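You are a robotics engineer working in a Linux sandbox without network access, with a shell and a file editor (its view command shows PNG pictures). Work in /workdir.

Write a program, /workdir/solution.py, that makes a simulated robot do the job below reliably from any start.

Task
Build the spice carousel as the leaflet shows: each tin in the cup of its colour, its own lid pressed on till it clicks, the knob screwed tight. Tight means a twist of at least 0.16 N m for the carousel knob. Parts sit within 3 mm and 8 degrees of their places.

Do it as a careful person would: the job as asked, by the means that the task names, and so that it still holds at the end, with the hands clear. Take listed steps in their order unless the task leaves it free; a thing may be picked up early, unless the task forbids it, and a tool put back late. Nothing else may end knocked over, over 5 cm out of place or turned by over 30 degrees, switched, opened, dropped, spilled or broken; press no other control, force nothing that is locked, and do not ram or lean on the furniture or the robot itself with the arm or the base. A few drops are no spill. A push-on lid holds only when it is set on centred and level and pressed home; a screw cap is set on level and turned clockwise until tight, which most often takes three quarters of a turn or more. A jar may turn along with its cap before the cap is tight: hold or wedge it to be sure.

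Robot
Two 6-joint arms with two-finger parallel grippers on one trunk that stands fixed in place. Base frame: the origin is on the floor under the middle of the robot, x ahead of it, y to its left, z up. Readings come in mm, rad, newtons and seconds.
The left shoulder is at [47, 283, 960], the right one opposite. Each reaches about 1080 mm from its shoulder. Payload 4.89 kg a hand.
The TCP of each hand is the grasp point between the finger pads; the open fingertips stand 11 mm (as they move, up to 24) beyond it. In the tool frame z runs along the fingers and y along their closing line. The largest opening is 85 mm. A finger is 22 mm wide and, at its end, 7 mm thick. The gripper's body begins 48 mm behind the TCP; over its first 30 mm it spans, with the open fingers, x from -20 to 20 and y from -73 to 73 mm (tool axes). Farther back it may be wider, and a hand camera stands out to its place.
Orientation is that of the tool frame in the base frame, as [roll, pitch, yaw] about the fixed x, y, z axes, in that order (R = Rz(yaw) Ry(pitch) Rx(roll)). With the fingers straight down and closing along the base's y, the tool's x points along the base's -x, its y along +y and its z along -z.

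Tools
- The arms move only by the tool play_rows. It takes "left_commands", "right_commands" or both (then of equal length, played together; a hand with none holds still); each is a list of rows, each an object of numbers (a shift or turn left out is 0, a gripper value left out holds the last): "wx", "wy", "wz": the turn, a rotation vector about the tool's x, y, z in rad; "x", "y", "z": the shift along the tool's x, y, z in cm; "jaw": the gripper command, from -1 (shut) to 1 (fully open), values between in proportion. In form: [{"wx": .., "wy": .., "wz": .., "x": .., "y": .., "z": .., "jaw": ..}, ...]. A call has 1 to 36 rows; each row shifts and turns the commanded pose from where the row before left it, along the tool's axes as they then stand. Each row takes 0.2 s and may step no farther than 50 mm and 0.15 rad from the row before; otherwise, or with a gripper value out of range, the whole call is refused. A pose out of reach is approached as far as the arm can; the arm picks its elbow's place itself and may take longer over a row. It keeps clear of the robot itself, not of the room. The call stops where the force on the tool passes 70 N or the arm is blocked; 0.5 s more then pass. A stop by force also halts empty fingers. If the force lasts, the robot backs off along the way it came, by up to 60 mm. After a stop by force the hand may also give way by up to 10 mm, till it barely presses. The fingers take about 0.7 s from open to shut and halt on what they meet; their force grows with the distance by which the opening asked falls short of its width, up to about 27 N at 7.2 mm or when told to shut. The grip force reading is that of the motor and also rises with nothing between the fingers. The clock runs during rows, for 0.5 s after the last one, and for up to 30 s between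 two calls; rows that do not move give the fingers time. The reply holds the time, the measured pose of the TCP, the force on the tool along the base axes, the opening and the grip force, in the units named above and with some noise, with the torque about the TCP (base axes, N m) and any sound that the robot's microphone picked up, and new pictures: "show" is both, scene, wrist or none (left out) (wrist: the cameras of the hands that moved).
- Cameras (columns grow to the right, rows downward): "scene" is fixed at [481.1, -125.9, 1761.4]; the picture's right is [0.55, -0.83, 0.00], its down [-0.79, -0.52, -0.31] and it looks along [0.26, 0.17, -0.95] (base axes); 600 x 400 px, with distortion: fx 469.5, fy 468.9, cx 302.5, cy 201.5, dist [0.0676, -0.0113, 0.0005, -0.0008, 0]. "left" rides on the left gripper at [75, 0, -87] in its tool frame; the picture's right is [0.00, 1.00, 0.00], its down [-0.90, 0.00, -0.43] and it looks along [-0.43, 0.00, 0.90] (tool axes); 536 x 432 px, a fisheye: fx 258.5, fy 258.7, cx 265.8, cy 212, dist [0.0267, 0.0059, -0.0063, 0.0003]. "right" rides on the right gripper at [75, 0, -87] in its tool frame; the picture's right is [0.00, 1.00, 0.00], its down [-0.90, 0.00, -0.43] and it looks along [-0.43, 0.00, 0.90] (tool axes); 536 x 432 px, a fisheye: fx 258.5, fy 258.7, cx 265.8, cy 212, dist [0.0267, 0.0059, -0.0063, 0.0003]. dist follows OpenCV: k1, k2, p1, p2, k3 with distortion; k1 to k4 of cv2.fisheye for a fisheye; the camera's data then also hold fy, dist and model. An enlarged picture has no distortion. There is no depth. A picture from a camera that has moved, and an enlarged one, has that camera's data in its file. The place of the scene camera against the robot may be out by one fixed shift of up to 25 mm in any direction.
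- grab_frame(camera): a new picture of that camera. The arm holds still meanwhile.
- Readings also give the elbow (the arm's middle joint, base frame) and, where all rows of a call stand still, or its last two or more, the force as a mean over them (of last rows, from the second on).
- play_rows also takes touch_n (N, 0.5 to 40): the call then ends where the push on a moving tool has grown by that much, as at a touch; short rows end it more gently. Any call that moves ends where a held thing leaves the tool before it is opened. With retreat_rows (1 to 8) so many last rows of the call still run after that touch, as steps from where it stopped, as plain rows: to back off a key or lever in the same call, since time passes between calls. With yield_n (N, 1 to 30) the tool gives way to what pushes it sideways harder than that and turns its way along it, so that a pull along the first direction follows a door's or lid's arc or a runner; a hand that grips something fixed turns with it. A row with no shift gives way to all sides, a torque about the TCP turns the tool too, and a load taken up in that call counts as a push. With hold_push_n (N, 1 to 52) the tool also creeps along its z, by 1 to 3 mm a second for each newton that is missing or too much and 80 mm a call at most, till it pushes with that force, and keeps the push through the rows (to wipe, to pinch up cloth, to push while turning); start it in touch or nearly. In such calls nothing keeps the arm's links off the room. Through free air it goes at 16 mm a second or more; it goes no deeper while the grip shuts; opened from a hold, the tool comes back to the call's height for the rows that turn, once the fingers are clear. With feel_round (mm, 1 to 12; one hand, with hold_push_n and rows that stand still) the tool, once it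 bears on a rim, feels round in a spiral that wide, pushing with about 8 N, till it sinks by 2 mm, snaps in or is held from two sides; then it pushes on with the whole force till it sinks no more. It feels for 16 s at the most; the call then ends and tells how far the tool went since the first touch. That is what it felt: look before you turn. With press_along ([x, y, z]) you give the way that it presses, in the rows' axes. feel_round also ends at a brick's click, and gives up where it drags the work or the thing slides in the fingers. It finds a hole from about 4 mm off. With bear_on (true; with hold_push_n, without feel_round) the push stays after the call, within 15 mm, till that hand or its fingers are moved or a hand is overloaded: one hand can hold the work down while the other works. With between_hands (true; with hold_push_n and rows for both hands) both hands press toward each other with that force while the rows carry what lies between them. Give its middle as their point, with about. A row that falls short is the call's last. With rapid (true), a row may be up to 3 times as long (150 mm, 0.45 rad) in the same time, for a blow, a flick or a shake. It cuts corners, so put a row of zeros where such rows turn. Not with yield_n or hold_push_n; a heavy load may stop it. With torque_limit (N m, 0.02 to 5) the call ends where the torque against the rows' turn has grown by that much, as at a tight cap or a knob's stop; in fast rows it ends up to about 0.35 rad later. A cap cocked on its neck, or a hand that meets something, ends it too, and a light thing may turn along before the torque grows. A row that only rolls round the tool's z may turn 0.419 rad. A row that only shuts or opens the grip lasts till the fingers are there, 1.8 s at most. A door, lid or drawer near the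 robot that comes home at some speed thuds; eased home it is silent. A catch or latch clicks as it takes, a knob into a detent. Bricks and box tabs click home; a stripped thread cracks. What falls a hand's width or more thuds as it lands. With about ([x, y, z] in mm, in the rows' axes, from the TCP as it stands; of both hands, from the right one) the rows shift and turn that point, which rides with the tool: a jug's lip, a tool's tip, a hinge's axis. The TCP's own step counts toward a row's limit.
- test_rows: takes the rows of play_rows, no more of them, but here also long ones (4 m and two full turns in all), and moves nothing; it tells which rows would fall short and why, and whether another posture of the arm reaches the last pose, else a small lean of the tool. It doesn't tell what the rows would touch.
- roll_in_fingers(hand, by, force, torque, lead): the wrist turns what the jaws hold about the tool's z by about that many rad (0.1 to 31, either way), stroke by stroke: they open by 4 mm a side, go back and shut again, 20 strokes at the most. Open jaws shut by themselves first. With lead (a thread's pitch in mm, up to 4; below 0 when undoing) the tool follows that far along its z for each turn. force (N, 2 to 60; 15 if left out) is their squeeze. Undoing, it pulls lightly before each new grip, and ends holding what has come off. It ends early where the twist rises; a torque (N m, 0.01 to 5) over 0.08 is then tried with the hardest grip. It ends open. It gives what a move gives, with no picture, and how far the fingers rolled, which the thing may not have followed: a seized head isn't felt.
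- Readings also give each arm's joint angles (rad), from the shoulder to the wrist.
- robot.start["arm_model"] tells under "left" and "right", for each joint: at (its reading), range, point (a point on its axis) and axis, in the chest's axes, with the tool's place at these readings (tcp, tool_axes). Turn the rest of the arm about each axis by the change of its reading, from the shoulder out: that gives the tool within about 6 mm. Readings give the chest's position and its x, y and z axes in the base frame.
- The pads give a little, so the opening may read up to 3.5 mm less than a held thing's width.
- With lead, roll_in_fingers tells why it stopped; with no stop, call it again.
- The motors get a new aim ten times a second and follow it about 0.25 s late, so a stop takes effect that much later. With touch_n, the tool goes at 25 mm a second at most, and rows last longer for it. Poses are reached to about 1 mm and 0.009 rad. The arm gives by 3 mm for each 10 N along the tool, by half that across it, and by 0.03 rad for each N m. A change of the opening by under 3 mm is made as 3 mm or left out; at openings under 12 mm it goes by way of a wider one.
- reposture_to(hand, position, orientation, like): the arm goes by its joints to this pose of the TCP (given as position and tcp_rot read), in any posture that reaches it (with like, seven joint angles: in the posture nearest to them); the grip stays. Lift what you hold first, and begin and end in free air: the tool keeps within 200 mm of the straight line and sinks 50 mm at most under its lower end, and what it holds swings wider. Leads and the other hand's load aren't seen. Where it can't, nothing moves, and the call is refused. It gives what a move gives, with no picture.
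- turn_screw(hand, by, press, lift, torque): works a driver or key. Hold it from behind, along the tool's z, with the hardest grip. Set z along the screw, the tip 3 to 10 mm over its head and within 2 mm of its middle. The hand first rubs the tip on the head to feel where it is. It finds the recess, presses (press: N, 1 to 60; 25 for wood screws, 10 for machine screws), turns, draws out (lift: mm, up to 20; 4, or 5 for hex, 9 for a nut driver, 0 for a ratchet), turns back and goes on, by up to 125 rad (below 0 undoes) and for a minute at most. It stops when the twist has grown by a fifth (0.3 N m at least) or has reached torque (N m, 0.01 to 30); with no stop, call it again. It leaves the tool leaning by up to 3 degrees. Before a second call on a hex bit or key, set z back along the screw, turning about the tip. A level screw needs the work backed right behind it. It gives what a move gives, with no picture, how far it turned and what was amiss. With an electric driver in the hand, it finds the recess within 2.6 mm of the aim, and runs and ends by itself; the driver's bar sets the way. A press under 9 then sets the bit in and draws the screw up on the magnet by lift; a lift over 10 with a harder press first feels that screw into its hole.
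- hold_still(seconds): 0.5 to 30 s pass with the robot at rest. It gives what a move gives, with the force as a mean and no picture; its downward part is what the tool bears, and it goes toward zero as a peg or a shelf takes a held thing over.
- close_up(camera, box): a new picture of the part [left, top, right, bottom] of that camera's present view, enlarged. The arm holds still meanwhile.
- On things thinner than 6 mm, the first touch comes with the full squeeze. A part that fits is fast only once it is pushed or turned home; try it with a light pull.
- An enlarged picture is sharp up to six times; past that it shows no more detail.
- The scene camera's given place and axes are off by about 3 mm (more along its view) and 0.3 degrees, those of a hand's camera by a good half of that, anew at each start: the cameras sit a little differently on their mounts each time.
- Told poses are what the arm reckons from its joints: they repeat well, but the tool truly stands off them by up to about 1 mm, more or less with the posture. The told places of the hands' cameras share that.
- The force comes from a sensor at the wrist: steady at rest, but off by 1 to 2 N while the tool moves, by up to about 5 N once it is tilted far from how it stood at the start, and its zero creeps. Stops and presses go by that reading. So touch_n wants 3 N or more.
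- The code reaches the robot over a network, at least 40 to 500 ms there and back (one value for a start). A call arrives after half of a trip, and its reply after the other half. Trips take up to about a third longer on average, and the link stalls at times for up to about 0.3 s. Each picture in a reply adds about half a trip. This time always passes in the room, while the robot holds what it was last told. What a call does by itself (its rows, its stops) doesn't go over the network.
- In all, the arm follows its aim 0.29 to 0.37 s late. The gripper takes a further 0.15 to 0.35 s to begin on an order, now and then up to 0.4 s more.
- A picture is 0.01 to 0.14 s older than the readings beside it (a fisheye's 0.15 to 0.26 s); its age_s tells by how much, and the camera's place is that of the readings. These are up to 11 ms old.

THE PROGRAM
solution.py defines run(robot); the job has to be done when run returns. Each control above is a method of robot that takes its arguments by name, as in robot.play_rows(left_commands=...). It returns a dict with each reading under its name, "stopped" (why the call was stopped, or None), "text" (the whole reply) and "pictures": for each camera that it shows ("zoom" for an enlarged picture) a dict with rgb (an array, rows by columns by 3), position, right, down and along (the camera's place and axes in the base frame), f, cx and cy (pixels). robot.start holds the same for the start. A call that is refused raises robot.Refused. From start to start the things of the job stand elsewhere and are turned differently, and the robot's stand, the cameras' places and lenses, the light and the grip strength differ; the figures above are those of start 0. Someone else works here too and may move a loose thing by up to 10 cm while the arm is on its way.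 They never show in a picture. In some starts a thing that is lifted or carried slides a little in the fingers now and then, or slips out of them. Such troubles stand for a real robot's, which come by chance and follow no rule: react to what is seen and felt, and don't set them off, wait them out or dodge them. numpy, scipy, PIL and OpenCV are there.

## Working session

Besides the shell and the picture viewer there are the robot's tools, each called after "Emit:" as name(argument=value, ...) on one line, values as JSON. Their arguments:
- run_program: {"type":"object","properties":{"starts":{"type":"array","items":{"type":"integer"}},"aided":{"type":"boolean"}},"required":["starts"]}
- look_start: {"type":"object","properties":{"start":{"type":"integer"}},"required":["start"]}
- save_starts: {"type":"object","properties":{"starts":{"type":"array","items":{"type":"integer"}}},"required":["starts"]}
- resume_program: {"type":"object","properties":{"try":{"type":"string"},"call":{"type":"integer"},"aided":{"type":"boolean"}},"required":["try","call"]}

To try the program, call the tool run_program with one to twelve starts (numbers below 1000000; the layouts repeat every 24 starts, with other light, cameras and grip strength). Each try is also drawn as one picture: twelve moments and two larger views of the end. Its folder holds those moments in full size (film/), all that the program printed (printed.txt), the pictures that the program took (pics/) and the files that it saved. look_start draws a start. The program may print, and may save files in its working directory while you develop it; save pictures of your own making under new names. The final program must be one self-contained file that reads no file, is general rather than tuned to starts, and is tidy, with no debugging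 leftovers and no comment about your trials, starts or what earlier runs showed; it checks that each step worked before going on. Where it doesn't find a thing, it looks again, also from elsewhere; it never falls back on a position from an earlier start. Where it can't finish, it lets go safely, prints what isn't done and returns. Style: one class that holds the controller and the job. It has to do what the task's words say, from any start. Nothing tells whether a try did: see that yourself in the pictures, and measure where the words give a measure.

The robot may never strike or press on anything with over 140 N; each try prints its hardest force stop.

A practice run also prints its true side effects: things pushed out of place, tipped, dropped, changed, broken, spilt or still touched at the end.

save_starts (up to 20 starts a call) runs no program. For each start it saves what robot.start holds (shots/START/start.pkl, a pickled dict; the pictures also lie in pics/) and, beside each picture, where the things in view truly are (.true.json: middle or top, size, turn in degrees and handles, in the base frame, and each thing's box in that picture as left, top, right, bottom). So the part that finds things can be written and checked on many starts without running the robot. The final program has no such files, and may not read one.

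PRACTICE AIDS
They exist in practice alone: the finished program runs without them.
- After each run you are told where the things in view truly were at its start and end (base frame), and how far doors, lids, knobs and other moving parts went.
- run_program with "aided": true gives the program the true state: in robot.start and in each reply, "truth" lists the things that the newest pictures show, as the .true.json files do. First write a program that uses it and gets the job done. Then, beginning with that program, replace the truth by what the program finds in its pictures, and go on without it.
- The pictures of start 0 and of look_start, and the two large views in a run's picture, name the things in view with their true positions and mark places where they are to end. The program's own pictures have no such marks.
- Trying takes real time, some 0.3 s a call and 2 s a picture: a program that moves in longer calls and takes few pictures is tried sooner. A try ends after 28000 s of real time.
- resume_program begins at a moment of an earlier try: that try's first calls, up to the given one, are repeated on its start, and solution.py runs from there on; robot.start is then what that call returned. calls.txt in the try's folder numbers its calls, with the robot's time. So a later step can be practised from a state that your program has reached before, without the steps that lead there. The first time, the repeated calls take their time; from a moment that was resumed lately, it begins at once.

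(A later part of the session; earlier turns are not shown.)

```bash
cd /workdir && cat src/c_find.py src/d_plan.py
```

```text
    def locate(self, hand, part):
        found = self.sight(hand, part, 9)
        if found.score < 0.4:
            raise RuntimeError(f"the {part.name} is not where it was seen")
        part.pos, part.rot = np.r_[found.pos[:2], part.pos[2]], found.rot

    # ---- planning ----

    @staticmethod
    def standing(part):
        return part.rot[2, 2] > 0.9

    def holder(self, part):
        return next((hand for hand in self.hands.values() if hand.held is part), None)

    def others(self, part):
        return [other for other in self.parts.values() if other.name != part.name]

    @staticmethod
    def size(part):
        """A part's radius and length."""
        return np.max(PROFILES[part.kind], 0)

    @staticmethod
    def spin(rot):
        return np.degrees(np.arctan2(-rot[0, 1], rot[1, 1]))

    def columns(self, parts, clutter=True):
        """Parts and clutter as upright columns (x, y, radius, top, half side of a square that the radius rounds)."""
        columns = list(self.clutter) if clutter else []
        for part in parts:
            for kind, offset in self.solids(part):
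                profile = np.array(PROFILES[kind])
                if self.standing(part):
                    rings = [(r, z) for r, z in profile if not ((profile[:, 0] > r - 0.5) & (profile[:, 1] > z + 0.5)).any()]
                else:
                    rings = [(profile[:, 0].max(), z) for z in np.linspace(0.15, 0.85, 4) * profile[:, 1].max()]
                for radius, height in rings:
                    x, y, z = part.pos + part.rot @ (offset + UP * height)
                    columns.append((x, y, radius, z + radius * np.hypot(*part.rot[:2, 2]), 0))
        return np.array(columns).reshape(-1, 5)

    @staticmethod
    def aside(points, columns):
        """The level distances from points to the sides of columns."""
        dx, dy = (np.maximum(abs(points[..., k] - columns[..., k]) - columns[..., 4], 0) for k in (0, 1))
        return np.hypot(dx, dy) - columns[..., 2]

    def clearance(self, poses, gap, columns):
        """How far the hand stays from the table and the columns at each pose; the fingertips may come down close."""
        local = self.hand_points(gap)
        points = poses[:, None, :3] + local @ self.frame(poses).transpose(0, 2, 1)
        heights = points[..., 2] + 12 * (local[:, 2] > self.tip(gap) - 20)
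        room = heights.min(1) - self.table
        for column in columns[self.aside(poses.mean(0), columns) < 230]:
            low = heights.min(0) < column[3] + 25
            apart = np.maximum(self.aside(points[:, low], column), heights[:, low] - column[3])
            room = np.minimum(room, apart.min(1, initial=25))
        return room

    def arm_room(self, hand, poses, columns):
        """For each pose: the reach to spare, and how far the wrist's housings stay from the table and the columns."""
        spare, housings = self.posture(hand, poses)
        housings = housings[:, :, None]
        apart = np.hypot(np.maximum(self.aside(housings, columns), 0), np.maximum(housings[..., 2] - columns[:, 3], 0))
        return spare, np.minimum(apart.min((1, 2), initial=np.inf), housings[..., 2].min((1, 2)) - self.table) - HOUSING_RADIUS

    def level(self, poses, local, columns):
        """The least heights at which points in the tool frame pass safely over everything."""
        points = local @ self.frame(poses).transpose(0, 2, 1)
        level = self.table + LOOSE_HEIGHT - points[..., 2].min(1)
        for column in columns[columns[:, 3] > self.table + LOOSE_HEIGHT]:
            over = self.aside(points + poses[:, None, :3], column) < (8 if column[4] else 28)
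            level = np.maximum(level, np.where(over, column[3] - points[..., 2], 0).max(1))
        return level + HEADROOM

    def swept_points(self, gap, part=None, grip=None):
        """Points of the hand and of the part that it holds, in the tool frame."""
        points = [self.hand_points(gap)]
        if part is not None:
            ring = np.exp(2j * np.pi * np.arange(16) / 16)
            points += [np.c_[r * ring.real, r * ring.imag, z + 0 * ring.real] @ grip[1].T + grip[0]
                       for radius, z in PROFILES[part.kind] for r in (radius, radius / 2)]
        return np.concatenate(points)

    def route(self, hand, start, goal, local, columns):
        """Waypoints from above one pose to above another, bent towards the arm where its reach asks for it."""
        change = abs(goal - start)
        count = int(max(np.hypot(*change[:2]) / 30, change[3] / 7, change[4] / 7)) + 2
        for bend in (0, 40, 80, 130, 190):
            poses = np.linspace(start, goal, count)
            inward = hand.base[:2] - poses[:, :2]
            swell = bend * np.sin(np.linspace(0, np.pi, count))[:, None]
            poses[:, :2] += swell * inward / np.linalg.norm(inward, axis=1, keepdims=True)
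            poses[:, 2] = np.maximum(self.level(poses, local, columns), poses[:, 2])
            for _ in range(8):
                poses[self.arm_room(hand, poses, columns)[1] < 12, 2] += 20
            need = poses[:, 2]
            need = np.max([need, np.r_[need[1:], 0], np.r_[0, need[:-1]]], 0)
            poses[:, 2] = np.minimum(np.maximum.accumulate(need), np.maximum.accumulate(need[::-1])[::-1])
            if self.posture(hand, poses)[0].min() > 3:
                return poses
        return None

    def pose_costs(self, hand, poses, gap, columns, rise):
        """A cost for working at each pose and rising from it: infinite without the reach or the room."""
        spare, apart = self.arm_room(hand, poses, columns)
        spare = np.minimum(spare, self.posture(hand, poses + [0, 0, rise, 0, 0])[0])
        usable = (spare > 10) & (apart > 14)
        room = np.full(len(poses), -1.0)
        if usable.any():
            room[usable] = self.clearance(poses[usable], gap, columns)
        out = poses[:, :2] - hand.base[:2]
        twist = abs(poses[:, 3] - np.degrees(np.arctan2(out[:, 1], out[:, 0])))
        costs = np.maximum(11 - room, 0) ** 2 / 8 + np.maximum(40 - spare, 0) ** 2 / 100 + (twist / 90) ** 2
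        return np.where(room > 2.5, costs, np.inf)

    def endwise(self, part, yaw):
        return not self.standing(part) and abs(np.sin(np.radians(yaw - self.spin(part.rot)))) > 0.7

    def width(self, part, yaw):
        return self.size(part)[1] if self.endwise(part, yaw) else GRIPS[part.kind][0]

    def grasp_poses(self, part, yaws, tilt):
        """The hand poses that take a part at a group of yaws."""
        _, low, slack = GRIPS[part.kind]
        sine, cosine = abs(np.sin(np.radians(tilt))), np.cos(np.radians(tilt))
        if self.standing(part):
            corner = max(11 - slack / max(sine, 0.01), 0)
            anchor, depth = part.pos + UP * (low + (11 - corner) * sine), 0
        else:
            anchor = self.middle(part) if self.endwise(part, yaws[0]) else part.pos + part.rot[:, 2] * LYING_GRIPS[part.kind]
            corner = 3 * sine
            depth = min((anchor[2] - self.table - 2 - (11 - corner) * sine) / cosine, 12)
        poses = np.c_[np.zeros((len(yaws), 3)), yaws, np.full(len(yaws), tilt)]
        poses[:, :3] = anchor - self.frame(poses) @ [np.sign(tilt) * corner, 0, self.tip(self.width(part, yaws[0])) - depth]
        return poses

    def grasp_yaws(self, part, upright=False):
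        """Groups of yaws for taking a part; within a group the part lies alike in the hand."""
        if self.standing(part):
            return [YAWS]
        return [self.spin(part.rot) + turn + np.array([-360.0, 0, 360]) for turn in ((0, 180) if upright else (0, 180, 90, -90))]

    def seat_poses(self, grip, seat, yaws, tilt=None):
        """The hand poses that put the held part on a seat: upright, unless the hand is to keep a tilt."""
        if tilt is None:
            tilt = np.degrees(np.arctan2(-grip[1][0, 2], -grip[1][2, 2]))
        poses = np.c_[np.zeros((len(yaws), 3)), yaws, np.full(len(yaws), tilt)]
        poses[:, :3] = seat - self.frame(poses) @ grip[0]
        return poses

    def grip_at(self, pose, part):
        axes = self.frame(pose)
        return axes.T @ (part.pos - pose[:3]), axes.T @ part.rot

    def plan(self, part, seat, rise, spin=None, upright=True, tilts=TILTS):
        """Chooses the hand, the grasp and the yaw for putting a part on a seat that is entered from rise above it."""
        around, rest = self.columns(self.others(part) + [part]), self.columns(self.others(part))
        options = []
        for tilt in tilts:
            for hand in self.hands.values():
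                base_cost = (tilt / 18) ** 2 + max(-hand.side * part.pos[1], 0) / 40 + (hand is not self.active)
                if sum(option[0] < base_cost for option in options) >= 6:
                    continue
                for group in self.grasp_yaws(part, upright):
                    width, grasps = self.width(part, group[0]), self.grasp_poses(part, group, tilt)
                    seats = self.seat_poses(self.grip_at(grasps[0], part), seat, YAWS, None if upright else tilt)
                    if abs(seats[0, 4]) > 62:
                        continue
                    taking = self.pose_costs(hand, grasps, min(width + OPEN_BY, 85), around, 85)
                    if np.isinf(taking.min()):
                        continue
                    turns = YAWS - group[:, None]
                    costs = base_cost + taking[:, None] + self.pose_costs(hand, seats, width + RELEASE_BY, rest, rise + 40)
                    costs += abs(turns) / 90 + (max(abs(seats[0, 4]) - 45, 0) / 8) ** 2
                    if spin is not None:
                        costs[abs((self.spin(part.rot) + turns - spin + 180) % 360 - 180) > 5] = np.inf
                    for index in np.argsort(costs, axis=None)[:3]:
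                        row, column = np.unravel_index(index, costs.shape)
                        options.append((costs[row, column], hand, grasps[row], seats[column]))
        for cost, hand, grasp, goal in sorted(options, key=lambda option: option[0]):
            local = self.swept_points(self.width(part, grasp[3]), part, self.grip_at(grasp, part))
            if np.isfinite(cost) and self.route(hand, grasp, goal, local, rest) is not None:
                return SimpleNamespace(hand=hand, grasp=grasp, goal=goal, cost=cost, seat=seat)
        return SimpleNamespace(hand=None, cost=np.inf)

    def mark_ground(self):
        """The table is known to lie between the parts; to the right of them furniture may stand."""
        ring = np.exp(2j * np.pi * np.arange(24) / 24)
        rims = np.concatenate([x + 1j * y + radius * ring for x, y, radius, _, _ in self.columns(self.parts.values(), False)])
        sides = ConvexHull(np.c_[rims.real, rims.imag]).equations
        grid = np.stack(np.meshgrid(*(np.arange(v.min(), v.max(), 6) for v in (rims.real, rims.imag))), -1).reshape(-1, 2)
        self.ground = np.c_[grid, -(grid @ sides[:, :2].T + sides[:, 2]).max(1)]
        beside = (rims.real.min() + 400, rims.imag.min() - 440, 0, self.table + FURNITURE_HEIGHT, 400)
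        self.clutter = np.vstack([self.clutter, beside])

    def ground_for(self, radius):
        """Points of the table that can bear a part, and their distances from the nearer and the farther arm."""
        points = self.ground[self.ground[:, 2] > radius + 10, :2]
        return points, *np.sort([np.linalg.norm(points - hand.base[:2], axis=1) for hand in self.hands.values()], 0)

    def free_spots(self, part, reserved=()):
        """A few roomy places on the table for a part, the best first."""
        radius = self.size(part)[0] if self.standing(part) else self.size(part)[1] / 2
        points, near, far = self.ground_for(radius)
        columns = np.vstack([self.columns(self.others(part)), *reserved])
        room = self.aside(points[:, None], columns).min(1) - radius
        costs = np.maximum(75 - room, 0) ** 2 / 200 + np.maximum(near - 830, 0) / 15 + np.maximum(far - 900, 0) / 60
        costs = np.where(room > 12, costs + np.linalg.norm(points - part.pos[:2], axis=1) / 100, np.inf)
        spots = []
        while len(spots) < 8 and np.isfinite(costs.min()):
            spots.append(points[costs.argmin()])
            costs[np.linalg.norm(points - spots[-1], axis=1) < 70] = np.inf
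        return spots

    def plan_aside(self, part, onward=None, reserved=(), upright=True):
        """Plans moving a part to a roomy place; onward(part) plans what follows from there.

        A part that stays lying is turned with its top towards the robot.
        """
        best = SimpleNamespace(hand=None, cost=np.inf)
        for rank, spot in enumerate(self.free_spots(part, reserved)):
            if upright:
                plan = self.plan(part, np.r_[spot, self.table], 40)
            else:
                plan = self.plan(part, np.r_[spot + [self.size(part)[1] / 2, 0], part.pos[2]], 40, 180, False)
            plan.cost += rank / 2
            if onward and plan.cost < best.cost:
                plan.cost += onward(SimpleNamespace(**{**vars(part), "pos": plan.seat, "rot": np.eye(3)})).cost
            best = min(best, plan, key=lambda option: option.cost)
            if best.cost < 8 + 2 * rank:
                break
        return best

    def building_site(self):
        """Where the foot should stand for the arms to reach the whole carousel, and the parts that are in the way there."""
        foot = self.parts["foot"]
        points, near, far = self.ground_for(self.size(foot)[0])
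        costs = np.maximum(near - 832, 0) ** 2 / 60 + np.maximum(far - 840, 0) ** 2 / 300
        costs += np.linalg.norm(points - foot.pos[:2], axis=1) / 60
        costs[(near > 872) | (self.aside(points[:, None], self.clutter).min(1) < 100)] = np.inf
        rooms = {part.name: self.aside(points[:, None], self.columns([part], False)).min(1) for part in self.others(foot)}
        for name, room in rooms.items():
            costs += np.where(room < 76, 150 if name in DECKS else 20, np.maximum(95 - room, 0) ** 2 / 100)
        best = costs.argmin()
        return np.r_[points[best], self.table], [self.parts[name] for name, room in rooms.items() if room[best] < 76]
```

```bash
cd /workdir && cat src/e_handle.py src/f_job.py dev/hook.py dev/r1.py
```

```text
    # ---- moving and looking ----

    def travel(self, hand, goal):
        """Goes up, over and down to a pose, after sending the other arm out of the way."""
        if self.active not in (None, hand):
            self.travel(self.active, self.active.home)
        self.active = hand
        route = self.route(hand, hand.pose, goal, self.swept_points(hand.gap, hand.held, hand.grip), self.obstacles(hand))
        if route is None:
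            raise RuntimeError(f"the {hand.name} arm has no way to its goal")
        self.move(hand, *route, goal, step=45.0)

    def move(self, hand, *waypoints, **options):
        """A move that nothing should stop, and in which nothing should be lost."""
        stopped = self.glide(hand, *waypoints, **options)
        self.check_hold(hand)
        if stopped:
            raise RuntimeError(f"the {hand.name} hand was stopped: {stopped}")

    def obstacles(self, hand):
        return self.columns(part for part in self.parts.values() if part is not hand.held)

    def above(self, hand, pose):
        """The pose raised to a safe height."""
        local = self.swept_points(hand.gap, hand.held, hand.grip)
        return np.r_[pose[:2], max(self.level(pose[None], local, self.obstacles(hand))[0], pose[2]), pose[3:]]

    def check_hold(self, hand):
        """Updates the pose of the held part, and raises if it has left the fingers."""
        part = hand.held
        if part is None:
            return
        position, axes = self.measured(hand.name)
        part.pos, part.rot = position + axes @ hand.grip[0], axes @ hand.grip[1]
        if self.reading(hand, "finger_gap") < 0.6 * hand.gap:
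            hand.held = None
            raise RuntimeError(f"the {part.name} slipped out of the fingers")

    def note_grip(self, hand):
        position, axes = self.measured(hand.name)
        hand.grip = (axes.T @ (hand.held.pos - position), axes.T @ hand.held.rot)

    def freedoms(self, part, shift, lift):
        """The twists by which a resting part may differ from its supposed pose."""
        spin = 0.1 * (part.kind == "deck" or not self.standing(part))
        return np.diag([shift, shift, lift, 0, 0, spin])

    def sight(self, hand, part, search, lift=0.6):
        """Looks at a resting part and fits it."""
        size = self.size(part)
        view = self.snap(hand, self.middle(part), np.hypot(size[0], size[1] / 2) + search + 4)
        freedoms = self.freedoms(part, search / 2, lift)
        turns = UP * np.radians([0, -5, 5, -10, 10] if freedoms[5, 5] else [0])[:, None]
        return self.fit(view, part, freedoms, search, self.others(part), turns)

    def sight_in_hand(self, hand):
        """Looks at the held part and corrects the record of how it lies in the fingers."""
        part = hand.held
        position, axes = self.measured(hand.name)
        size = self.size(part)
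        view = self.snap(hand, self.middle(part), np.hypot(size[0], size[1] / 2) + 10)
        x, y, z = axes.T
        none = np.zeros(3)
        freedoms = np.array([[*3 * x, *none], [*3 * z, *none], [*0.4 * y, *none], [*none, *0.05 * y], [*none, *0.005 * x],
                             [*none, *0.03 * (part.kind == "deck") * part.rot[:, 2]]])
        turns = y * np.radians([0, -4, 4, -8, 8])[:, None]
        found = self.fit(view, part, freedoms, 7, (), turns, position + z * (self.tip(hand.gap) - 5))
        if found.score > 0.45:
            part.pos, part.rot = found.pos, found.rot
            self.note_grip(hand)
        return found

    # ---- taking and setting down ----

    def take(self, part, planner):
        """Picks a part up as the planner says, asking it again if the part is found elsewhere. Returns the plan."""
        for _ in range(4):
            plan = planner()
            if plan.hand is None:
                raise RuntimeError(f"there is no way to take the {part.name}")
            hand, planned, width = plan.hand, self.middle(part), self.width(part, plan.grasp[3])
            self.jaws(hand, width + OPEN_BY)
            self.travel(hand, self.above(hand, plan.grasp))
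            self.locate(hand, part)
            yaws = np.concatenate(self.grasp_yaws(part))
            grasp = self.grasp_poses(part, [yaws[abs(yaws - plan.grasp[3]).argmin()]], plan.grasp[4])[0]
            if np.linalg.norm(self.middle(part) - planned) < 5 and abs(grasp[3] - plan.grasp[3]) < 8:
                break
        else:
            raise RuntimeError(f"the {part.name} is not where it was seen")
        self.move(hand, np.r_[grasp[:2], hand.pose[2], grasp[3:]],
                  np.r_[grasp[:2], min(hand.pose[2], grasp[2] + 60), grasp[3:]])
        self.move(hand, grasp, step=5.0, touch_n=7.0)
        if abs(self.jaws(hand, 0) - width + 1) > 4:
            self.jaws(hand, width + OPEN_BY)
            raise RuntimeError(f"the fingers missed the {part.name}")
        hand.held = part
        self.note_grip(hand)
        hand.grip[0][1] -= (hand.grip[0] + hand.grip[1][:, 2] * self.size(part)[1] / 2)[1]
        self.move(hand, grasp + [0, 0, 12, 0, 0], step=6.0)
        return plan

    def shortfall(self, hand, goal):
        return self.measured(hand.name)[0][2] - goal[2]

    def lower(self, hand, goal):
        """Lowers the held part straight down until it bears. Returns how far above the goal that was."""
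        for height, step, force in ((4.0, 5.0, 7.0), (-2.5, 1.3, 5.0)):
            if hand.pose[2] > goal[2] + height:
                stopped = self.glide(hand, np.r_[hand.pose[:2], goal[2] + height, hand.pose[3:]],
                                     step=step, free=False, touch_n=force)
                self.check_hold(hand)
                if stopped:
                    break
        return self.shortfall(hand, goal)

    def feel_in(self, hand):
        """Lets the held part feel round for its hole with a light push."""
        self.call("play_rows", **{hand.name + "_commands": [{}] * 3}, hold_push_n=5.0, feel_round=3.0,
                  press_along=(-hand.aim[1][2]).tolist())
        self.resync(hand)
        self.check_hold(hand)

    def let_go(self, hand):
        hand.held = None
        self.jaws(hand, hand.gap + RELEASE_BY)
        self.move(hand, self.above(hand, hand.pose), step=25.0)

    def look_beside(self, hand, goal):
        """Carries the held part to a pose beside its goal, from which the camera sees the seat."""
        offset = (self.size(hand.held)[0] + 32) * np.r_[self.frame(goal)[:, 1], 0, 0]
        top = self.above(hand, goal)
        poses = np.array([self.above(hand, top + offset), self.above(hand, top - offset)])
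        self.travel(hand, poses[self.posture(hand, poses)[0].argmax()])

    # ---- the job ----

    def seat(self, part):
        """Where the underside of a part belongs."""
        if part.name in LEVELS:
            return np.r_[self.parts["foot"].pos[:2], self.table + LEVELS[part.name]]
        support = self.support(part)
        if part.kind == "lid":
            return support.pos + UP * LID_SEAT
        return support.pos + support.rot @ self.cup_offset(DECKS[support.name].index(part.colour)) + UP * CUP_FLOOR

    def support(self, part):
        """The part that shows where this one belongs."""
        if part.kind == "lid":
            return self.parts[part.colour + " tin"]
        if part.name in LEVELS:
            return self.parts[{"washer": "foot", "herb deck": "foot", "knob": "spice deck"}.get(part.name, "herb deck")]
        return self.parts[next(deck for deck, colours in DECKS.items() if part.colour in colours)]

    def rise(self, part):
        """How far above its seat a part first meets the carousel."""
        return POST_TOP - LEVELS[part.name] if part.name in LEVELS else 14.0

    def wanted_spin(self, part):
        return self.spin(self.parts["herb deck"].rot) + 180 if part.name == "spice deck" else None

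    def update_support(self, hand, part):
        """Looks at what the part goes on, and moves the record of the carousel along with it."""
        support = self.support(part)
        found = self.sight(hand, support, 9)
        if found.score < 0.3:
            raise RuntimeError(f"the {support.name} is not where it was left")
        if support.name in LEVELS:
            self.parts["foot"].pos[:2], support.rot = found.pos[:2], found.rot
            for other in self.parts.values():
                if other.seated:
                    other.pos = self.seat(other)
        else:
            support.pos = found.pos

    def set_aside(self, part, onward=None, reserved=(), upright=True):
        self.set_down(self.take(part, lambda: self.plan_aside(part, onward, reserved, upright)), upright)

    def set_down(self, plan, upright=True):
        """Puts the held part on the table as planned."""
        hand, part = plan.hand, plan.hand.held
        self.travel(hand, self.above(hand, plan.goal))
        self.sight_in_hand(hand)
        goal = self.seat_poses(hand.grip, plan.seat, plan.goal[3:4], None if upright else plan.goal[4])[0]
        self.move(hand, np.r_[goal[:2], hand.pose[2], goal[3:]])
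        if self.lower(hand, goal) > 3:
            raise RuntimeError(f"the {part.name} met something on its way down to the table")
        if upright:
            part.pos[2], part.rot = self.table, self.turn(UP, self.spin(part.rot))
        self.let_go(hand)
        self.locate(hand, part)

    def place_foot(self, foot):
        """Stands the foot within the reach of both arms."""
        site, in_the_way = self.building_site()
        for part in in_the_way:
            self.set_aside(part, None, [(*site[:2], 85, self.table, 0)], self.standing(part))
        if np.linalg.norm(site - foot.pos) > 10:
            self.set_down(self.take(foot, lambda: self.plan(foot, site, 40)))
        foot.seated = True

    def bring(self, part, tilts=TILTS):
        """Takes a part and holds it just over its seat. Returns the hand and the pose that seats it."""
        def planner(posed=part):
            return self.plan(posed, self.seat(part), self.rise(part), self.wanted_spin(part), tilts=tilts)
        if not self.standing(part):
            if self.plan_aside(part).cost > 16:
                self.set_aside(part, upright=False)
            self.set_aside(part, planner)
        elif planner().cost > 14 and self.plan_aside(part, planner).cost < planner().cost:
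            self.set_aside(part, planner)
        plan = self.take(part, planner)
        hand = plan.hand
        self.look_beside(hand, plan.goal)
        self.update_support(hand, part)
        yaw = plan.goal[3]
        for _ in range(2):
            self.sight_in_hand(hand)
            if self.wanted_spin(part) is not None:
                yaw = hand.pose[3] + (self.wanted_spin(part) - self.spin(part.rot) + 180) % 360 - 180
            goal = self.seat_poses(hand.grip, self.seat(part), [yaw])[0]
            self.move(hand, np.r_[goal[:2], hand.pose[2], goal[3:]], goal + [0, 0, self.rise(part) + 7, 0, 0])
        return hand, goal

    def fit_on(self, part):
        """Sets a part on the post or into its cup."""
        hand, goal = self.bring(part)
        for _ in range(4):
            if self.lower(hand, goal) < 6:
                break
            self.feel_in(hand)
        else:
            raise RuntimeError(f"the {part.name} does not go down to its seat")
        part.pos, part.rot = self.seat(part), self.turn(UP, self.spin(part.rot))
        self.let_go(hand)
        part.seated = True
        self.verify(hand, part)

    def verify(self, hand, part):
        part.pos = self.seat(part)
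        found = self.sight(hand, part, 5, 1.5)
        return found

    def press_lid(self, lid):
        hand, goal = self.bring(lid)
        self.lower(hand, goal)
        for force in (8, 8, 8, 8):
            self.glide(hand, hand.pose - [0, 0, 8, 0, 0], step=1.0, free=False, touch_n=force)
            if "click" in self.state["text"]:
                break
        self.let_go(hand)
        tin = self.support(lid)
        del self.parts[lid.name]
        tin.kind = "closed tin"
        self.verify(hand, tin)

    def screw_knob(self, knob):
        hand, goal = self.bring(knob, (0,))

    def steps(self):
        steps = [(self.place_foot, "foot")]
        for below, deck in (("washer", "herb deck"), ("spacer", "spice deck")):
            steps += [(self.fit_on, name) for name in (below, deck, *(colour + " tin" for colour in DECKS[deck]))]
            steps += [(self.press_lid, colour + " lid") for colour in DECKS[deck] if colour in OPEN_TINS]
        return steps + [(self.screw_knob, "knob")]


# ======== dev hook ========
import pickle, os, json, time
NAMES={'carousel foot':('foot','foot'),'thrust washer':('washer','washer'),'spacer tube':('spacer','spacer'),'herb deck':('herb deck','deck'),'spice deck':('spice deck','deck'),
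 'thyme tin':('green tin','open tin'),'sage tin':('teal tin','closed tin'),'basil tin':('purple tin','closed tin'),'chili tin':('red tin','open tin'),'annatto tin':('orange tin','open tin'),
 'mustard tin':('yellow tin','closed tin'),'green tin lid':('green lid','lid'),'red tin lid':('red lid','lid'),'orange tin lid':('orange lid','lid'),'carousel knob':('knob','knob')}
class Spy:
    def __init__(s,robot,b=None):
        s.r=robot; s.start=robot.start; s.Refused=robot.Refused; s.n=0; s.f=open('log.txt','w',buffering=1); s.truth={}; s.note(robot.start)
    def note(s,r):
        t=r.get('truth') or []
        if isinstance(t,dict): t=t.get('things',[])
        for x in t: s.truth[NAMES.get(x['name'],(x['name'],))[0]]=x
    def log(s,*a): print(*a,file=s.f)
    def __getattr__(s,name):
        def f(**k):
            r=getattr(s.r,name)(**k); s.n+=1; s.note(r)
            if name!='close_up':
                h=k.get('hand') or ('left' if 'left_commands' in k else 'right')
                rows=k.get(h+'_commands',[])
                o={a:b for a,b in k.items() if 'commands' not in a}
                snd=[l for l in r['text'].split('\n') if not l.startswith(('left_','right_','time_s','chest','truth','stopped in','left joints','right joints'))]
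                s.log(f"  #{s.n} {r.get('time_s')} {name[:4]} {h[0]} n={len(rows)} {o or ''} p={r.get(h+'_position')} F={r.get(h+'_force')} T={r.get(h+'_wrist_torque')} gap={r.get(h+'_finger_gap')} {(r['stopped'] or '').replace('the force on the tool changed by as much as was asked','TOUCH').split('; the commanded')[0]} | {' '.join(snd)[:400]}")
            return r
        return f
class Dev(CarouselBuilder):
    pic=0
    def fit(self,view,part,*a,**k):
        q=super().fit(view,part,*a,**k)
        if getattr(self,'quiet',0): return q
        t=self.robot.truth.get(part.name); held=self.holder(self.parts.get(part.name,part))
        Dev.pic+=1
        self.robot.log(f"  fit {self.robot.n} {part.name}{' (held)' if held else ''} d={(q.pos-part.pos).round(1)} rot={np.degrees(Rotation.from_matrix(q.rot@part.rot.T).as_rotvec()).round(1)} sc={q.score:.2f} n={q.edge_count} mid={self.middle(q).round(1)}", f"true={t['centre']} tilt={t['tilt']}" if t else '')
        im=np.ascontiguousarray(view.rgb[...,::-1]); blockers=list(a[2]) if len(a)>2 else []
        pts,_=self.contour(view,q,blockers,2.0)
        for u in self.project(view,pts@q.rot.T+q.pos): cv2.circle(im,tuple(np.round(u).astype(int).tolist()),1,(255,0,255),-1)
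        cv2.putText(im,f"{self.robot.n} {part.name} {q.score:.2f}",(4,22),0,.7,(255,255,0),2)
        cv2.imwrite(f"f{self.robot.n:03d}_{Dev.pic:03d}.jpg",im)
        return q
    def plan(self,part,*a,**k):
        t=time.process_time(); p=super().plan(part,*a,**k)
        self.robot.log('  plan',part.name,p.hand and (p.hand.name,p.grasp.round(0).astype(int).tolist(),p.goal.round(0).astype(int).tolist(),round(float(p.cost),1)),round(time.process_time()-t,1))
        return p
    def save(self,tag):
        d={k:v for k,v in vars(self).items() if k not in('robot','sections')}; d['state']={k:v for k,v in d['state'].items() if k not in('pictures',)}
        pickle.dump((d,self.robot.n,self.robot.truth),open(f'ck_{tag}.pkl','wb')); self.robot.log(f'== ck {tag} call {self.robot.n}')
    @classmethod
    def load(cls,robot,path):
        b=cls.__new__(cls); d,n,tr=pickle.load(open(path,'rb')); vars(b).update(d); b.robot=robot; robot.n=n; robot.truth=tr
        b.sections={kind:b.section_mask(p) for kind,p in PROFILES.items()}; return b
def true_parts(b,T):
    b.table=740.; cl=[]
    for n,t in T.items():
        kinds={v[0]:v[1] for v in NAMES.values()}
        if n not in kinds: cl.append((*t['centre'][:2],t['size'][0]/2,t['foot_top_z'][1],0)); continue
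        p=SimpleNamespace(name=n,kind=kinds[n],colour=n.split()[0],pos=np.array([*t['centre'][:2],740.]),rot=np.eye(3),seated=False)
        if p.kind=='deck': p.rot=b.turn(UP,t['yaw']+DECK_YAW[n])
        if n=='knob':
            p.rot=b.turn(UP,t['yaw']+KNOB_YAW)@b.turn([0,1,0],83); p.pos=np.array(t['centre'],float)-32*p.rot[:,2]
        b.parts[n]=p
    b.clutter=np.array(cl).reshape(-1,5); b.mark_ground()
DECK_YAW={'herb deck':150,'spice deck':330}; KNOB_YAW=180
def run(robot):
    import traceback
    b=Dev(Spy(robot)); true_parts(b,b.robot.truth)
    try:
        for h in (b.hands['right'],b.hands['left']):
            b.travel(h,np.array([720,h.side*200,1000,0,0.])); b.robot.log('cal',b.calibrate(h),h.camera_shift)
        for step,name in b.steps():
            b.save(name.replace(' ','_')); step(b.parts[name])
        b.save('end')
    except Exception as e:
        print(name,repr(e)); b.robot.log(traceback.format_exc())
```

```bash
cd /workdir && ls runs | tail -8; for s in 0 1 6 9; do echo "== $s"; grep -n "== ck" runs/016_start$s/log.txt | tr '\n' ' '; echo; done; sed -n '/ck green_lid/,/ck spacer/p' runs/016_start0/log.txt | cut -c1-330
```

```text
013_start0
013_start8
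014_start8
015_start8
016_start0
016_start1
016_start6
016_start9
== 0
6:== ck foot call 5 23:== ck washer call 20 44:== ck herb_deck call 38 66:== ck purple_tin call 57 87:== ck green_tin call 75 109:== ck teal_tin call 94 130:== ck green_lid call 112 154:== ck spacer call 133 176:== ck spice_deck call 152 198:== ck red_tin call 171 219:== ck orange_tin call 189 240:== ck yellow_tin call 207 262:== ck red_lid call 226 288:== ck orange_lid call 249 313:== ck knob call 271 347:== ck end call 300 
== 1
6:== ck foot call 5 23:== ck washer call 20 45:== ck herb_deck call 39 66:== ck purple_tin call 57 87:== ck green_tin call 75 109:== ck teal_tin call 94 131:== ck green_lid call 113 157:== ck spacer call 136 179:== ck spice_deck call 155 201:== ck red_tin call 174 222:== ck orange_tin call 192 243:== ck yellow_tin call 210 265:== ck red_lid call 229 291:== ck orange_lid call 252 316:== ck knob call 274 352:== ck end call 303 
== 6
6:== ck foot call 5 24:== ck washer call 21 45:== ck herb_deck call 39 66:== ck purple_tin call 57 88:== ck green_tin call 76 109:== ck teal_tin call 94 131:== ck green_lid call 113 157:== ck spacer call 136 179:== ck spice_deck call 155 201:== ck red_tin call 174 222:== ck orange_tin call 192 243:== ck yellow_tin call 210 265:== ck red_lid call 229 291:== ck orange_lid call 252 316:== ck knob call 274 350:== ck end call 303 
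== 9
6:== ck foot call 5 23:== ck washer call 20 44:== ck herb_deck call 38 66:== ck purple_tin call 57 87:== ck green_tin call 75 109:== ck teal_tin call 94 131:== ck green_lid call 113 157:== ck spacer call 136 179:== ck spice_deck call 155 201:== ck red_tin call 174 222:== ck orange_tin call 192 243:== ck yellow_tin call 210 265:== ck red_lid call 229 291:== ck orange_lid call 252 316:== ck knob call 274 353:== ck end call 304 
== ck green_lid call 112
  plan green lid ('left', [645, 126, 762, -30, 0], [732, 40, 834, -30, 0], 0.0) 0.1
  plan green lid ('left', [645, 126, 762, -30, 0], [732, 40, 834, -30, 0], 0.0) 0.1
  #113 206.6 play l n=1  p=[787.6, -6.4, 912.6] F=[-0.3, -0.5, -0.3] T=[0.07, -0.06, -0.01] gap=70.8  | 
  #114 210.3 play l n=14  p=[644.5, 126.1, 825.8] F=[-0.1, -0.2, 0.3] T=[0.02, -0.02, -0.01] gap=70.8  | 
  fit 115 green lid d=[-0.8  0.9 -0.4] rot=[0. 0. 0.] sc=0.92 n=107 mid=[644.2 126.9 745.9] true=[645.0, 126.0, 746.0] tilt=0
  #116 212.3 play l n=4  p=[644.0, 126.8, 822.7] F=[-0.5, -0.1, 0.0] T=[0.0, -0.07, 0.0] gap=70.8  | 
  #117 215.7 play l n=13 {'touch_n': 7.0} p=[644.1, 126.9, 762.0] F=[-0.3, -0.2, 0.2] T=[0.03, -0.05, 0.0] gap=70.8  | 
  #118 217.9 play l n=1  p=[644.2, 126.8, 762.0] F=[-0.1, 0.1, 0.3] T=[-0.02, -0.03, 0.0] gap=47.2  | 
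  #119 219.4 play l n=3  p=[644.0, 126.4, 774.1] F=[-0.4, -0.3, 0.0] T=[0.04, -0.06, -0.02] gap=47.2  | 
  #120 222.0 play l n=9  p=[702.6, -8.6, 932.6] F=[-0.3, 0.4, 0.0] T=[-0.05, -0.04, -0.02] gap=47.2  | 
  fit 121 green tin d=[ 0.4 -0.2  0. ] rot=[0. 0. 0.] sc=0.91 n=249 mid=[732.   39.3 797. ] true=[733.0, 39.0, 797.0] tilt=0
  fit 122 green lid (held) d=[ 0.9 -0.  -1.4] rot=[-0.5 -0.9 -0. ] sc=0.84 n=98 mid=[703.3  -8.5 915.6] true=[703.0, -8.0, 917.0] tilt=0
  #123 225.1 play l n=7  p=[731.1, 39.0, 856.1] F=[-0.5, -0.1, 0.5] T=[0.03, -0.09, 0.0] gap=47.2  | 
  fit 124 green lid (held) d=[ 0.  -0.  -1.3] rot=[ -6.8 -11.7   0. ] sc=0.82 n=91 mid=[730.3  39.9 837.6] true=[731.0, 39.0, 841.0] tilt=1
  #125 227.4 play l n=5  p=[736.5, 36.4, 857.0] F=[-0.1, 0.0, -0.5] T=[-0.02, -0.02, -0.01] gap=47.2  | 
  #126 229.3 play l n=5 {'touch_n': 7.0} p=[736.8, 36.6, 843.0] F=[-1.7, 0.4, 1.0] T=[-0.03, -0.14, -0.01] gap=47.2 stopped in row 5 (left hand): TOUCH | 
  #127 231.5 play l n=9 {'touch_n': 8} p=[736.5, 37.0, 840.8] F=[-3.5, 1.3, 1.0] T=[-0.09, -0.28, 0.03] gap=47.2 stopped in row 7 (left hand): TOUCH | 
  #128 233.4 play l n=9 {'touch_n': 8} p=[736.7, 37.2, 839.7] F=[-3.4, 0.8, 0.1] T=[-0.02, -0.23, -0.01] gap=47.2 stopped in row 6 (left hand): TOUCH | 
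  #129 235.4 play l n=9 {'touch_n': 8} p=[736.5, 37.4, 839.3] F=[-3.9, 0.9, 1.5] T=[-0.04, -0.33, -0.01] gap=47.2 stopped in row 6 (left hand): TOUCH | 
  #130 237.2 play l n=9 {'touch_n': 8} p=[736.3, 36.8, 838.6] F=[-4.6, 1.3, 1.7] T=[-0.05, -0.38, 0.01] gap=47.2 stopped in row 6 (left hand): TOUCH | 
  #131 239.1 play l n=1  p=[736.0, 36.7, 838.5] F=[-0.5, 0.0, -0.5] T=[-0.02, -0.07, -0.01] gap=63.2  | 
  #132 240.9 play l n=5  p=[738.0, 36.3, 928.3] F=[-0.4, -0.3, -0.5] T=[0.02, -0.05, -0.03] gap=63.2  | 
  fit 133 green tin d=[ 0.2 -0.2  1.4] rot=[0. 0. 0.] sc=0.89 n=111 mid=[731.8  39.4 800.3] true=[733.0, 39.0, 797.0] tilt=0
== ck spacer call 133
```

```bash
cd /workdir && for s in 0 1 6 9; do echo "== $s"; grep -i "click\|feel\|thud\|sound" runs/016_start$s/log.txt | cut -c1-300; done
```

```text
== 0
== 1
== 6
== 9
  #110 209.6 play r n=3 {'hold_push_n': 5.0, 'feel_round': 3.0, 'press_along': [-0.3921797687646605, -0.00330483395712744, 0.9198826593888013]} p=[821.3, 36.4, 828.4] F=[-0.5, 0.1, 1.3] T=[-0.05, -0.02, 0.0] gap=46.8 stopped in row 3 (right hand): it sank and bears again, or is held from two sides |
```

```bash
cd /workdir && for s in 1 6; do echo "== $s"; sed -n '/ck green_lid/,/ck spacer/p;/ck red_lid/,/ck knob/p' runs/016_start$s/log.txt | grep -v "plan" | awk '/held/{p=1} /== ck/{p=0} p' | cut -c1-230; done; ls runs/016_start1 | grep -v jpg
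```

```text
== 1
  fit 124 green lid (held) d=[ 0.5 -0.1 -0.5] rot=[-0.2 -0.7  0. ] sc=0.90 n=99 mid=[851.9  65.9 915.6] true=[852.0, 65.0, 916.0] tilt=0
  #125 244.5 play l n=7  p=[833.1, 15.0, 855.7] F=[0.1, 0.6, 0.1] T=[-0.07, 0.04, 0.01] gap=47.2  | 
  fit 126 green lid (held) d=[ 0.7 -0.4 -0.9] rot=[-0.3 -0.8 -0. ] sc=0.58 n=99 mid=[834.1  14.7 838.5] true=[834.0, 14.0, 840.0] tilt=1
  #127 246.7 play l n=4  p=[833.3, 15.8, 856.7] F=[-0.7, 0.2, -0.4] T=[-0.04, -0.08, 0.02] gap=47.2  | 
  #128 248.6 play l n=5 {'touch_n': 7.0} p=[832.3, 15.8, 840.2] F=[0.2, 0.1, 0.2] T=[-0.02, 0.05, 0.02] gap=47.2  | 
  #129 250.7 play l n=6 {'touch_n': 5.0} p=[833.0, 15.6, 835.2] F=[-0.1, 0.3, 3.3] T=[-0.05, -0.02, 0.02] gap=47.2  | 
  #130 252.9 play l n=9 {'touch_n': 8} p=[833.5, 15.2, 834.6] F=[0.3, -0.2, 0.8] T=[0.01, 0.06, 0.03] gap=47.2 stopped in row 7 (left hand): TOUCH | heard: snap
  #131 255.2 play l n=9 {'touch_n': 8} p=[833.5, 15.0, 832.9] F=[0.3, -0.2, 1.0] T=[-0.03, 0.0, 0.01] gap=47.2 stopped in row 8 (left hand): TOUCH | 
  #132 257.3 play l n=9 {'touch_n': 8} p=[833.6, 14.9, 832.7] F=[0.6, 0.3, 1.2] T=[-0.07, 0.06, 0.01] gap=47.2 stopped in row 7 (left hand): TOUCH | 
  #133 259.4 play l n=9 {'touch_n': 8} p=[833.8, 15.3, 832.5] F=[0.9, 0.2, 1.5] T=[-0.01, 0.02, 0.0] gap=47.2 stopped in row 7 (left hand): TOUCH | 
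  #134 260.9 play l n=1  p=[832.5, 15.2, 832.5] F=[0.2, 0.2, 0.1] T=[-0.03, 0.05, 0.0] gap=63.2  | 
  #135 262.4 play l n=3  p=[832.5, 15.8, 877.8] F=[0.2, 0.2, 0.0] T=[-0.02, 0.06, 0.0] gap=63.2  | 
  fit 136 green tin d=[-2.3  1.3 -0.2] rot=[0. 0. 0.] sc=0.91 n=85 mid=[830.8  15.5 798.6] true=[831.0, 15.0, 797.0] tilt=0
  fit 240 red lid (held) d=[ 0.4 -0.4 -0.4] rot=[-0.4 -0.4 -0. ] sc=0.85 n=98 mid=[778.8  10.1 928. ] true=[779.0, 10.0, 929.0] tilt=0
  #241 469.1 play l n=5  p=[814.4, 53.9, 936.4] F=[-0.5, 0.3, -0.4] T=[-0.05, -0.04, 0.01] gap=47.2  | 
  fit 242 red lid (held) d=[-0.  -0.5 -0.4] rot=[-0.3 -0.4  0. ] sc=0.85 n=99 mid=[814.4  53.4 919.2] true=[815.0, 53.0, 920.0] tilt=1
  #243 471.2 play l n=4  p=[814.2, 54.9, 936.9] F=[0.2, 0.5, -0.4] T=[-0.06, 0.06, 0.02] gap=47.2  | 
  #244 473.1 play l n=5 {'touch_n': 7.0} p=[815.1, 54.4, 919.9] F=[0.3, 0.2, -0.5] T=[-0.04, 0.08, 0.03] gap=47.2  | 
  #245 475.2 play l n=6 {'touch_n': 5.0} p=[814.9, 54.8, 915.3] F=[0.6, 0.9, 3.6] T=[-0.1, 0.02, 0.02] gap=47.2  | 
  #246 477.9 play l n=9 {'touch_n': 8} p=[815.9, 55.1, 911.8] F=[1.7, 2.5, 10.9] T=[-0.18, 0.11, 0.04] gap=47.2  | heard: snap
  #247 480.6 play l n=9 {'touch_n': 8} p=[815.7, 55.2, 904.6] F=[2.9, 3.2, 12.2] T=[-0.14, 0.04, 0.06] gap=47.2  | 
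  #248 483.3 play l n=9 {'touch_n': 8} p=[815.6, 55.4, 896.7] F=[2.4, 1.8, 12.3] T=[-0.14, 0.1, 0.06] gap=47.2  | 
  #249 485.9 play l n=9 {'touch_n': 8} p=[815.8, 55.3, 892.4] F=[2.0, 2.4, 18.5] T=[-0.28, 0.19, 0.05] gap=46.7  | 
  #250 487.9 play l n=1  p=[816.4, 56.6, 890.1] F=[2.3, 3.0, -2.0] T=[0.02, -0.02, 0.04] gap=63.7  | 
  #251 489.6 play l n=4  p=[813.4, 54.5, 940.7] F=[0.2, 0.5, -0.4] T=[-0.08, 0.05, 0.01] gap=63.7  | 
  fit 252 red tin d=[-1.8 -0.1  0.4] rot=[0. 0. 0.] sc=0.87 n=127 mid=[813.2  53.3 879.3] true=[814.0, 53.0, 877.0] tilt=0
  fit 262 orange lid (held) d=[ 1.9 -0.7 -1.9] rot=[-0.4 -1.1 -0. ] sc=0.83 n=96 mid=[769.2  73.9 926.6] true=[769.0, 74.0, 928.0] tilt=0
  #263 510.4 play l n=5  p=[745.9, 21.8, 937.1] F=[0.2, 0.3, -0.2] T=[-0.03, 0.06, 0.03] gap=47.2  | 
  fit 264 orange lid (held) d=[-1.2  0.5  0.9] rot=[ 0.2  0.6 -0. ] sc=0.82 n=99 mid=[746.1  21.7 920.8] true=[746.0, 21.0, 922.0] tilt=1
  #265 512.6 play l n=4  p=[747.6, 21.7, 935.9] F=[-0.1, 0.7, 0.0] T=[-0.1, 0.02, 0.02] gap=47.2  | 
  #266 514.5 play l n=5 {'touch_n': 7.0} p=[746.6, 21.7, 918.8] F=[0.4, 0.4, -0.7] T=[-0.05, 0.05, 0.03] gap=47.2  | 
  #267 516.6 play l n=6 {'touch_n': 5.0} p=[746.6, 21.7, 915.3] F=[-0.2, 0.5, 1.0] T=[-0.06, -0.04, 0.03] gap=47.2 stopped in row 6 (left hand): TOUCH | 
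  #268 519.1 play l n=9 {'touch_n': 8} p=[746.2, 21.4, 912.8] F=[0.1, 0.3, -0.1] T=[-0.01, 0.09, 0.01] gap=47.2 stopped in row 9 (left hand): TOUCH | heard: snap
  #269 521.1 play l n=9 {'touch_n': 8} p=[746.1, 21.3, 912.4] F=[-0.5, 0.5, 0.9] T=[-0.04, 0.0, 0.02] gap=47.2 stopped in row 6 (left hand): TOUCH | 
  #270 523.0 play l n=9 {'touch_n': 8} p=[746.1, 21.2, 911.9] F=[-0.4, 0.8, 0.4] T=[-0.08, 0.04, 0.01] gap=47.2 stopped in row 6 (left hand): TOUCH | 
  #271 525.1 play l n=9 {'touch_n': 8} p=[746.2, 21.1, 911.8] F=[0.2, 0.8, -0.1] T=[-0.09, 0.02, 0.01] gap=47.2 stopped in row 6 (left hand): TOUCH | 
  #272 526.6 play l n=1  p=[746.2, 21.2, 911.8] F=[-0.1, 1.2, -0.9] T=[-0.17, 0.01, 0.01] gap=63.2  | 
  #273 528.1 play l n=3  p=[746.6, 22.3, 941.0] F=[0.0, 0.4, -0.9] T=[-0.04, 0.02, 0.0] gap=63.2  | 
  fit 274 orange tin d=[-0.  -1.4  0.4] rot=[0. 0. 0.] sc=0.87 n=154 mid=[749.2  20.8 879.3] true=[750.0, 20.0, 877.0] tilt=0
== 6
  fit 124 green lid (held) d=[ 0.5 -0.1 -1.1] rot=[ 0.  -1.3 -0. ] sc=0.77 n=98 mid=[ 7.609e+02 -9.000e-01  9.150e+02] true=[761.0, -1.0, 916.0] tilt=1
  #125 233.2 play l n=7  p=[760.8, -56.7, 855.9] F=[-0.3, 0.4, -0.2] T=[-0.07, -0.04, 0.0] gap=47.2  | 
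  fit 126 green lid (held) d=[ 0.1  0.  -0.8] rot=[-0.  -5.7 -0. ] sc=0.68 n=96 mid=[760.1 -56.7 838.4] true=[761.0, -56.0, 840.0] tilt=1
  #127 235.1 play l n=4  p=[762.6, -56.5, 856.5] F=[-0.1, 0.5, -0.1] T=[-0.07, -0.03, 0.01] gap=47.2  | 
  #128 236.9 play l n=5 {'touch_n': 7.0} p=[762.7, -55.5, 840.0] F=[-0.3, 0.6, 0.2] T=[-0.08, -0.07, 0.02] gap=47.2  | 
  #129 238.9 play l n=6 {'touch_n': 5.0} p=[763.4, -56.6, 835.4] F=[-0.8, 0.2, 3.2] T=[-0.02, -0.1, 0.01] gap=47.2  | 
  #130 241.1 play l n=9 {'touch_n': 8} p=[762.6, -57.2, 832.6] F=[-0.8, 0.2, 0.9] T=[-0.15, -0.03, 0.01] gap=47.2 stopped in row 8 (left hand): TOUCH | heard: snap
  #131 243.1 play l n=9 {'touch_n': 8} p=[762.8, -56.7, 832.8] F=[-0.6, -0.2, 1.3] T=[-0.14, 0.02, 0.0] gap=47.2 stopped in row 6 (left hand): TOUCH | 
  #132 245.0 play l n=9 {'touch_n': 8} p=[762.8, -56.8, 832.8] F=[0.1, 0.3, 0.8] T=[-0.11, 0.01, 0.0] gap=47.2 stopped in row 6 (left hand): TOUCH | 
  #133 246.8 play l n=9 {'touch_n': 8} p=[762.8, -56.7, 832.8] F=[-0.2, 0.4, 1.1] T=[-0.11, 0.03, 0.01] gap=47.2 stopped in row 6 (left hand): TOUCH | 
  #134 248.2 play l n=1  p=[763.5, -56.1, 832.7] F=[-0.4, 0.2, 0.0] T=[-0.03, -0.08, 0.01] gap=63.4  | 
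  #135 250.0 play l n=5  p=[763.8, -56.3, 928.7] F=[-0.4, 0.1, -0.3] T=[-0.03, -0.05, 0.0] gap=63.4  | 
  fit 136 green tin d=[0.4 0.  0.6] rot=[0. 0. 0.] sc=0.84 n=140 mid=[761.1 -55.9 799.4] true=[762.0, -56.0, 797.0] tilt=0
  fit 240 red lid (held) d=[-0.2 -0.3  1.2] rot=[0.9 1.6 0. ] sc=0.58 n=101 mid=[823.  -32.9 928.5] true=[824.0, -33.0, 928.0] tilt=0
  #241 445.1 play l n=5  p=[792.4, -79.5, 935.3] F=[-0.4, 0.2, -0.9] T=[-0.06, -0.05, 0.03] gap=47.2  | 
  fit 242 red lid (held) d=[ 1.6 -0.6 -2.1] rot=[-1.6 -2.8 -0. ] sc=0.77 n=100 mid=[796.2 -81.8 917.3] true=[796.0, -81.0, 918.0] tilt=2
  #243 447.0 play l n=4  p=[792.2, -79.6, 938.3] F=[-0.1, 0.0, -1.2] T=[-0.02, -0.05, 0.01] gap=47.2  | 
  #244 448.8 play l n=5 {'touch_n': 7.0} p=[792.3, -79.2, 921.3] F=[-0.4, 0.1, -0.4] T=[-0.04, -0.08, 0.02] gap=47.2  | 
  #245 450.8 play l n=6 {'touch_n': 5.0} p=[792.2, -79.1, 916.4] F=[-0.3, -0.3, 2.2] T=[-0.08, -0.11, 0.0] gap=47.2  | 
  #246 453.3 play l n=9 {'touch_n': 8} p=[792.0, -79.9, 914.7] F=[-0.1, 0.2, 0.4] T=[0.0, -0.16, 0.0] gap=47.2 stopped in row 9 (left hand): TOUCH | heard: snap
  #247 455.4 play l n=9 {'touch_n': 8} p=[792.0, -80.3, 913.9] F=[-0.5, -0.4, 0.2] T=[-0.01, -0.17, 0.01] gap=47.2 stopped in row 8 (left hand): TOUCH | 
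  #248 457.4 play l n=9 {'touch_n': 8} p=[792.4, -80.3, 913.8] F=[-0.7, -0.1, 0.4] T=[-0.03, -0.18, 0.01] gap=47.2 stopped in row 7 (left hand): TOUCH | 
  #249 459.6 play l n=9 {'touch_n': 8} p=[792.3, -80.6, 913.6] F=[-0.5, 0.0, 0.2] T=[-0.02, -0.12, 0.01] gap=47.2 stopped in row 7 (left hand): TOUCH | 
  #250 461.2 play l n=1  p=[792.4, -79.4, 913.6] F=[-0.4, -0.2, -0.6] T=[0.0, -0.07, 0.02] gap=63.4  | 
  #251 462.6 play l n=3  p=[792.5, -79.8, 941.6] F=[0.0, 0.3, -1.3] T=[-0.05, -0.01, -0.02] gap=63.7  | 
  fit 252 red tin d=[-1.5  1.2  0.3] rot=[0. 0. 0.] sc=0.78 n=129 mid=[793.3 -79.5 879.1] true=[794.0, -79.0, 877.0] tilt=0
  fit 262 orange lid (held) d=[ 1.3 -0.8 -1.1] rot=[-0.7 -1.4  0. ] sc=0.79 n=100 mid=[809.1 -70.5 927.8] true=[809.0, -70.0, 929.0] tilt=0
  #263 484.3 play l n=5  p=[832.9, -20.0, 937.8] F=[-0.6, 0.0, -0.5] T=[-0.03, -0.09, 0.01] gap=47.2  | 
  fit 264 orange lid (held) d=[-0.5  0.   0.4] rot=[ 0.2  0.3 -0. ] sc=0.83 n=101 mid=[835.7 -21.8 920.1] true=[836.0, -21.0, 921.0] tilt=2
  #265 486.2 play l n=4  p=[832.9, -20.0, 937.8] F=[-0.6, 0.0, -0.5] T=[-0.02, -0.09, 0.02] gap=47.2  | 
  #266 488.0 play l n=5 {'touch_n': 7.0} p=[833.3, -20.0, 920.3] F=[-0.3, 0.2, -0.6] T=[-0.04, -0.04, 0.01] gap=47.2  | 
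  #267 490.0 play l n=6 {'touch_n': 5.0} p=[833.7, -20.0, 916.0] F=[0.2, 0.2, 2.8] T=[-0.05, -0.06, 0.04] gap=47.2  | 
  #268 492.6 play l n=9 {'touch_n': 8} p=[834.5, -19.4, 913.1] F=[-0.3, 0.2, 1.0] T=[-0.04, -0.07, 0.02] gap=47.2 stopped in row 9 (left hand): TOUCH | heard: snap
  #269 494.7 play l n=9 {'touch_n': 8} p=[834.9, -19.8, 912.8] F=[-0.3, -0.1, 0.6] T=[-0.05, -0.09, 0.02] gap=47.2 stopped in row 7 (left hand): TOUCH | 
  #270 496.9 play l n=9 {'touch_n': 8} p=[834.9, -19.9, 912.8] F=[-0.3, 0.0, 0.2] T=[-0.06, -0.11, 0.03] gap=47.2 stopped in row 7 (left hand): TOUCH | 
  #271 498.9 play l n=9 {'touch_n': 8} p=[834.9, -20.2, 912.9] F=[-0.5, -0.2, 0.4] T=[-0.06, -0.12, 0.03] gap=47.2 stopped in row 7 (left hand): TOUCH | 
  #272 500.5 play l n=1  p=[835.0, -19.1, 912.8] F=[-0.2, 0.2, -1.0] T=[-0.06, -0.04, 0.01] gap=63.7  | 
  #273 501.9 play l n=3  p=[835.1, -19.7, 941.6] F=[-0.6, 0.3, -1.6] T=[-0.08, -0.12, 0.0] gap=63.7  | 
  fit 274 orange tin d=[-2.7  0.4  0.4] rot=[0. 0. 0.] sc=0.82 n=124 mid=[834.  -20.8 879.3] true=[835.0, -21.0, 877.0] tilt=0
calls.txt
ck_end.pkl
ck_foot.pkl
ck_green_lid.pkl
ck_green_tin.pkl
ck_herb_deck.pkl
ck_knob.pkl
ck_orange_lid.pkl
ck_orange_tin.pkl
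ck_purple_tin.pkl
ck_red_lid.pkl
ck_red_tin.pkl
ck_spacer.pkl
ck_spice_deck.pkl
ck_teal_tin.pkl
ck_washer.pkl
ck_yellow_tin.pkl
film
film.png
log.txt
pics
printed.txt
solution.py
```

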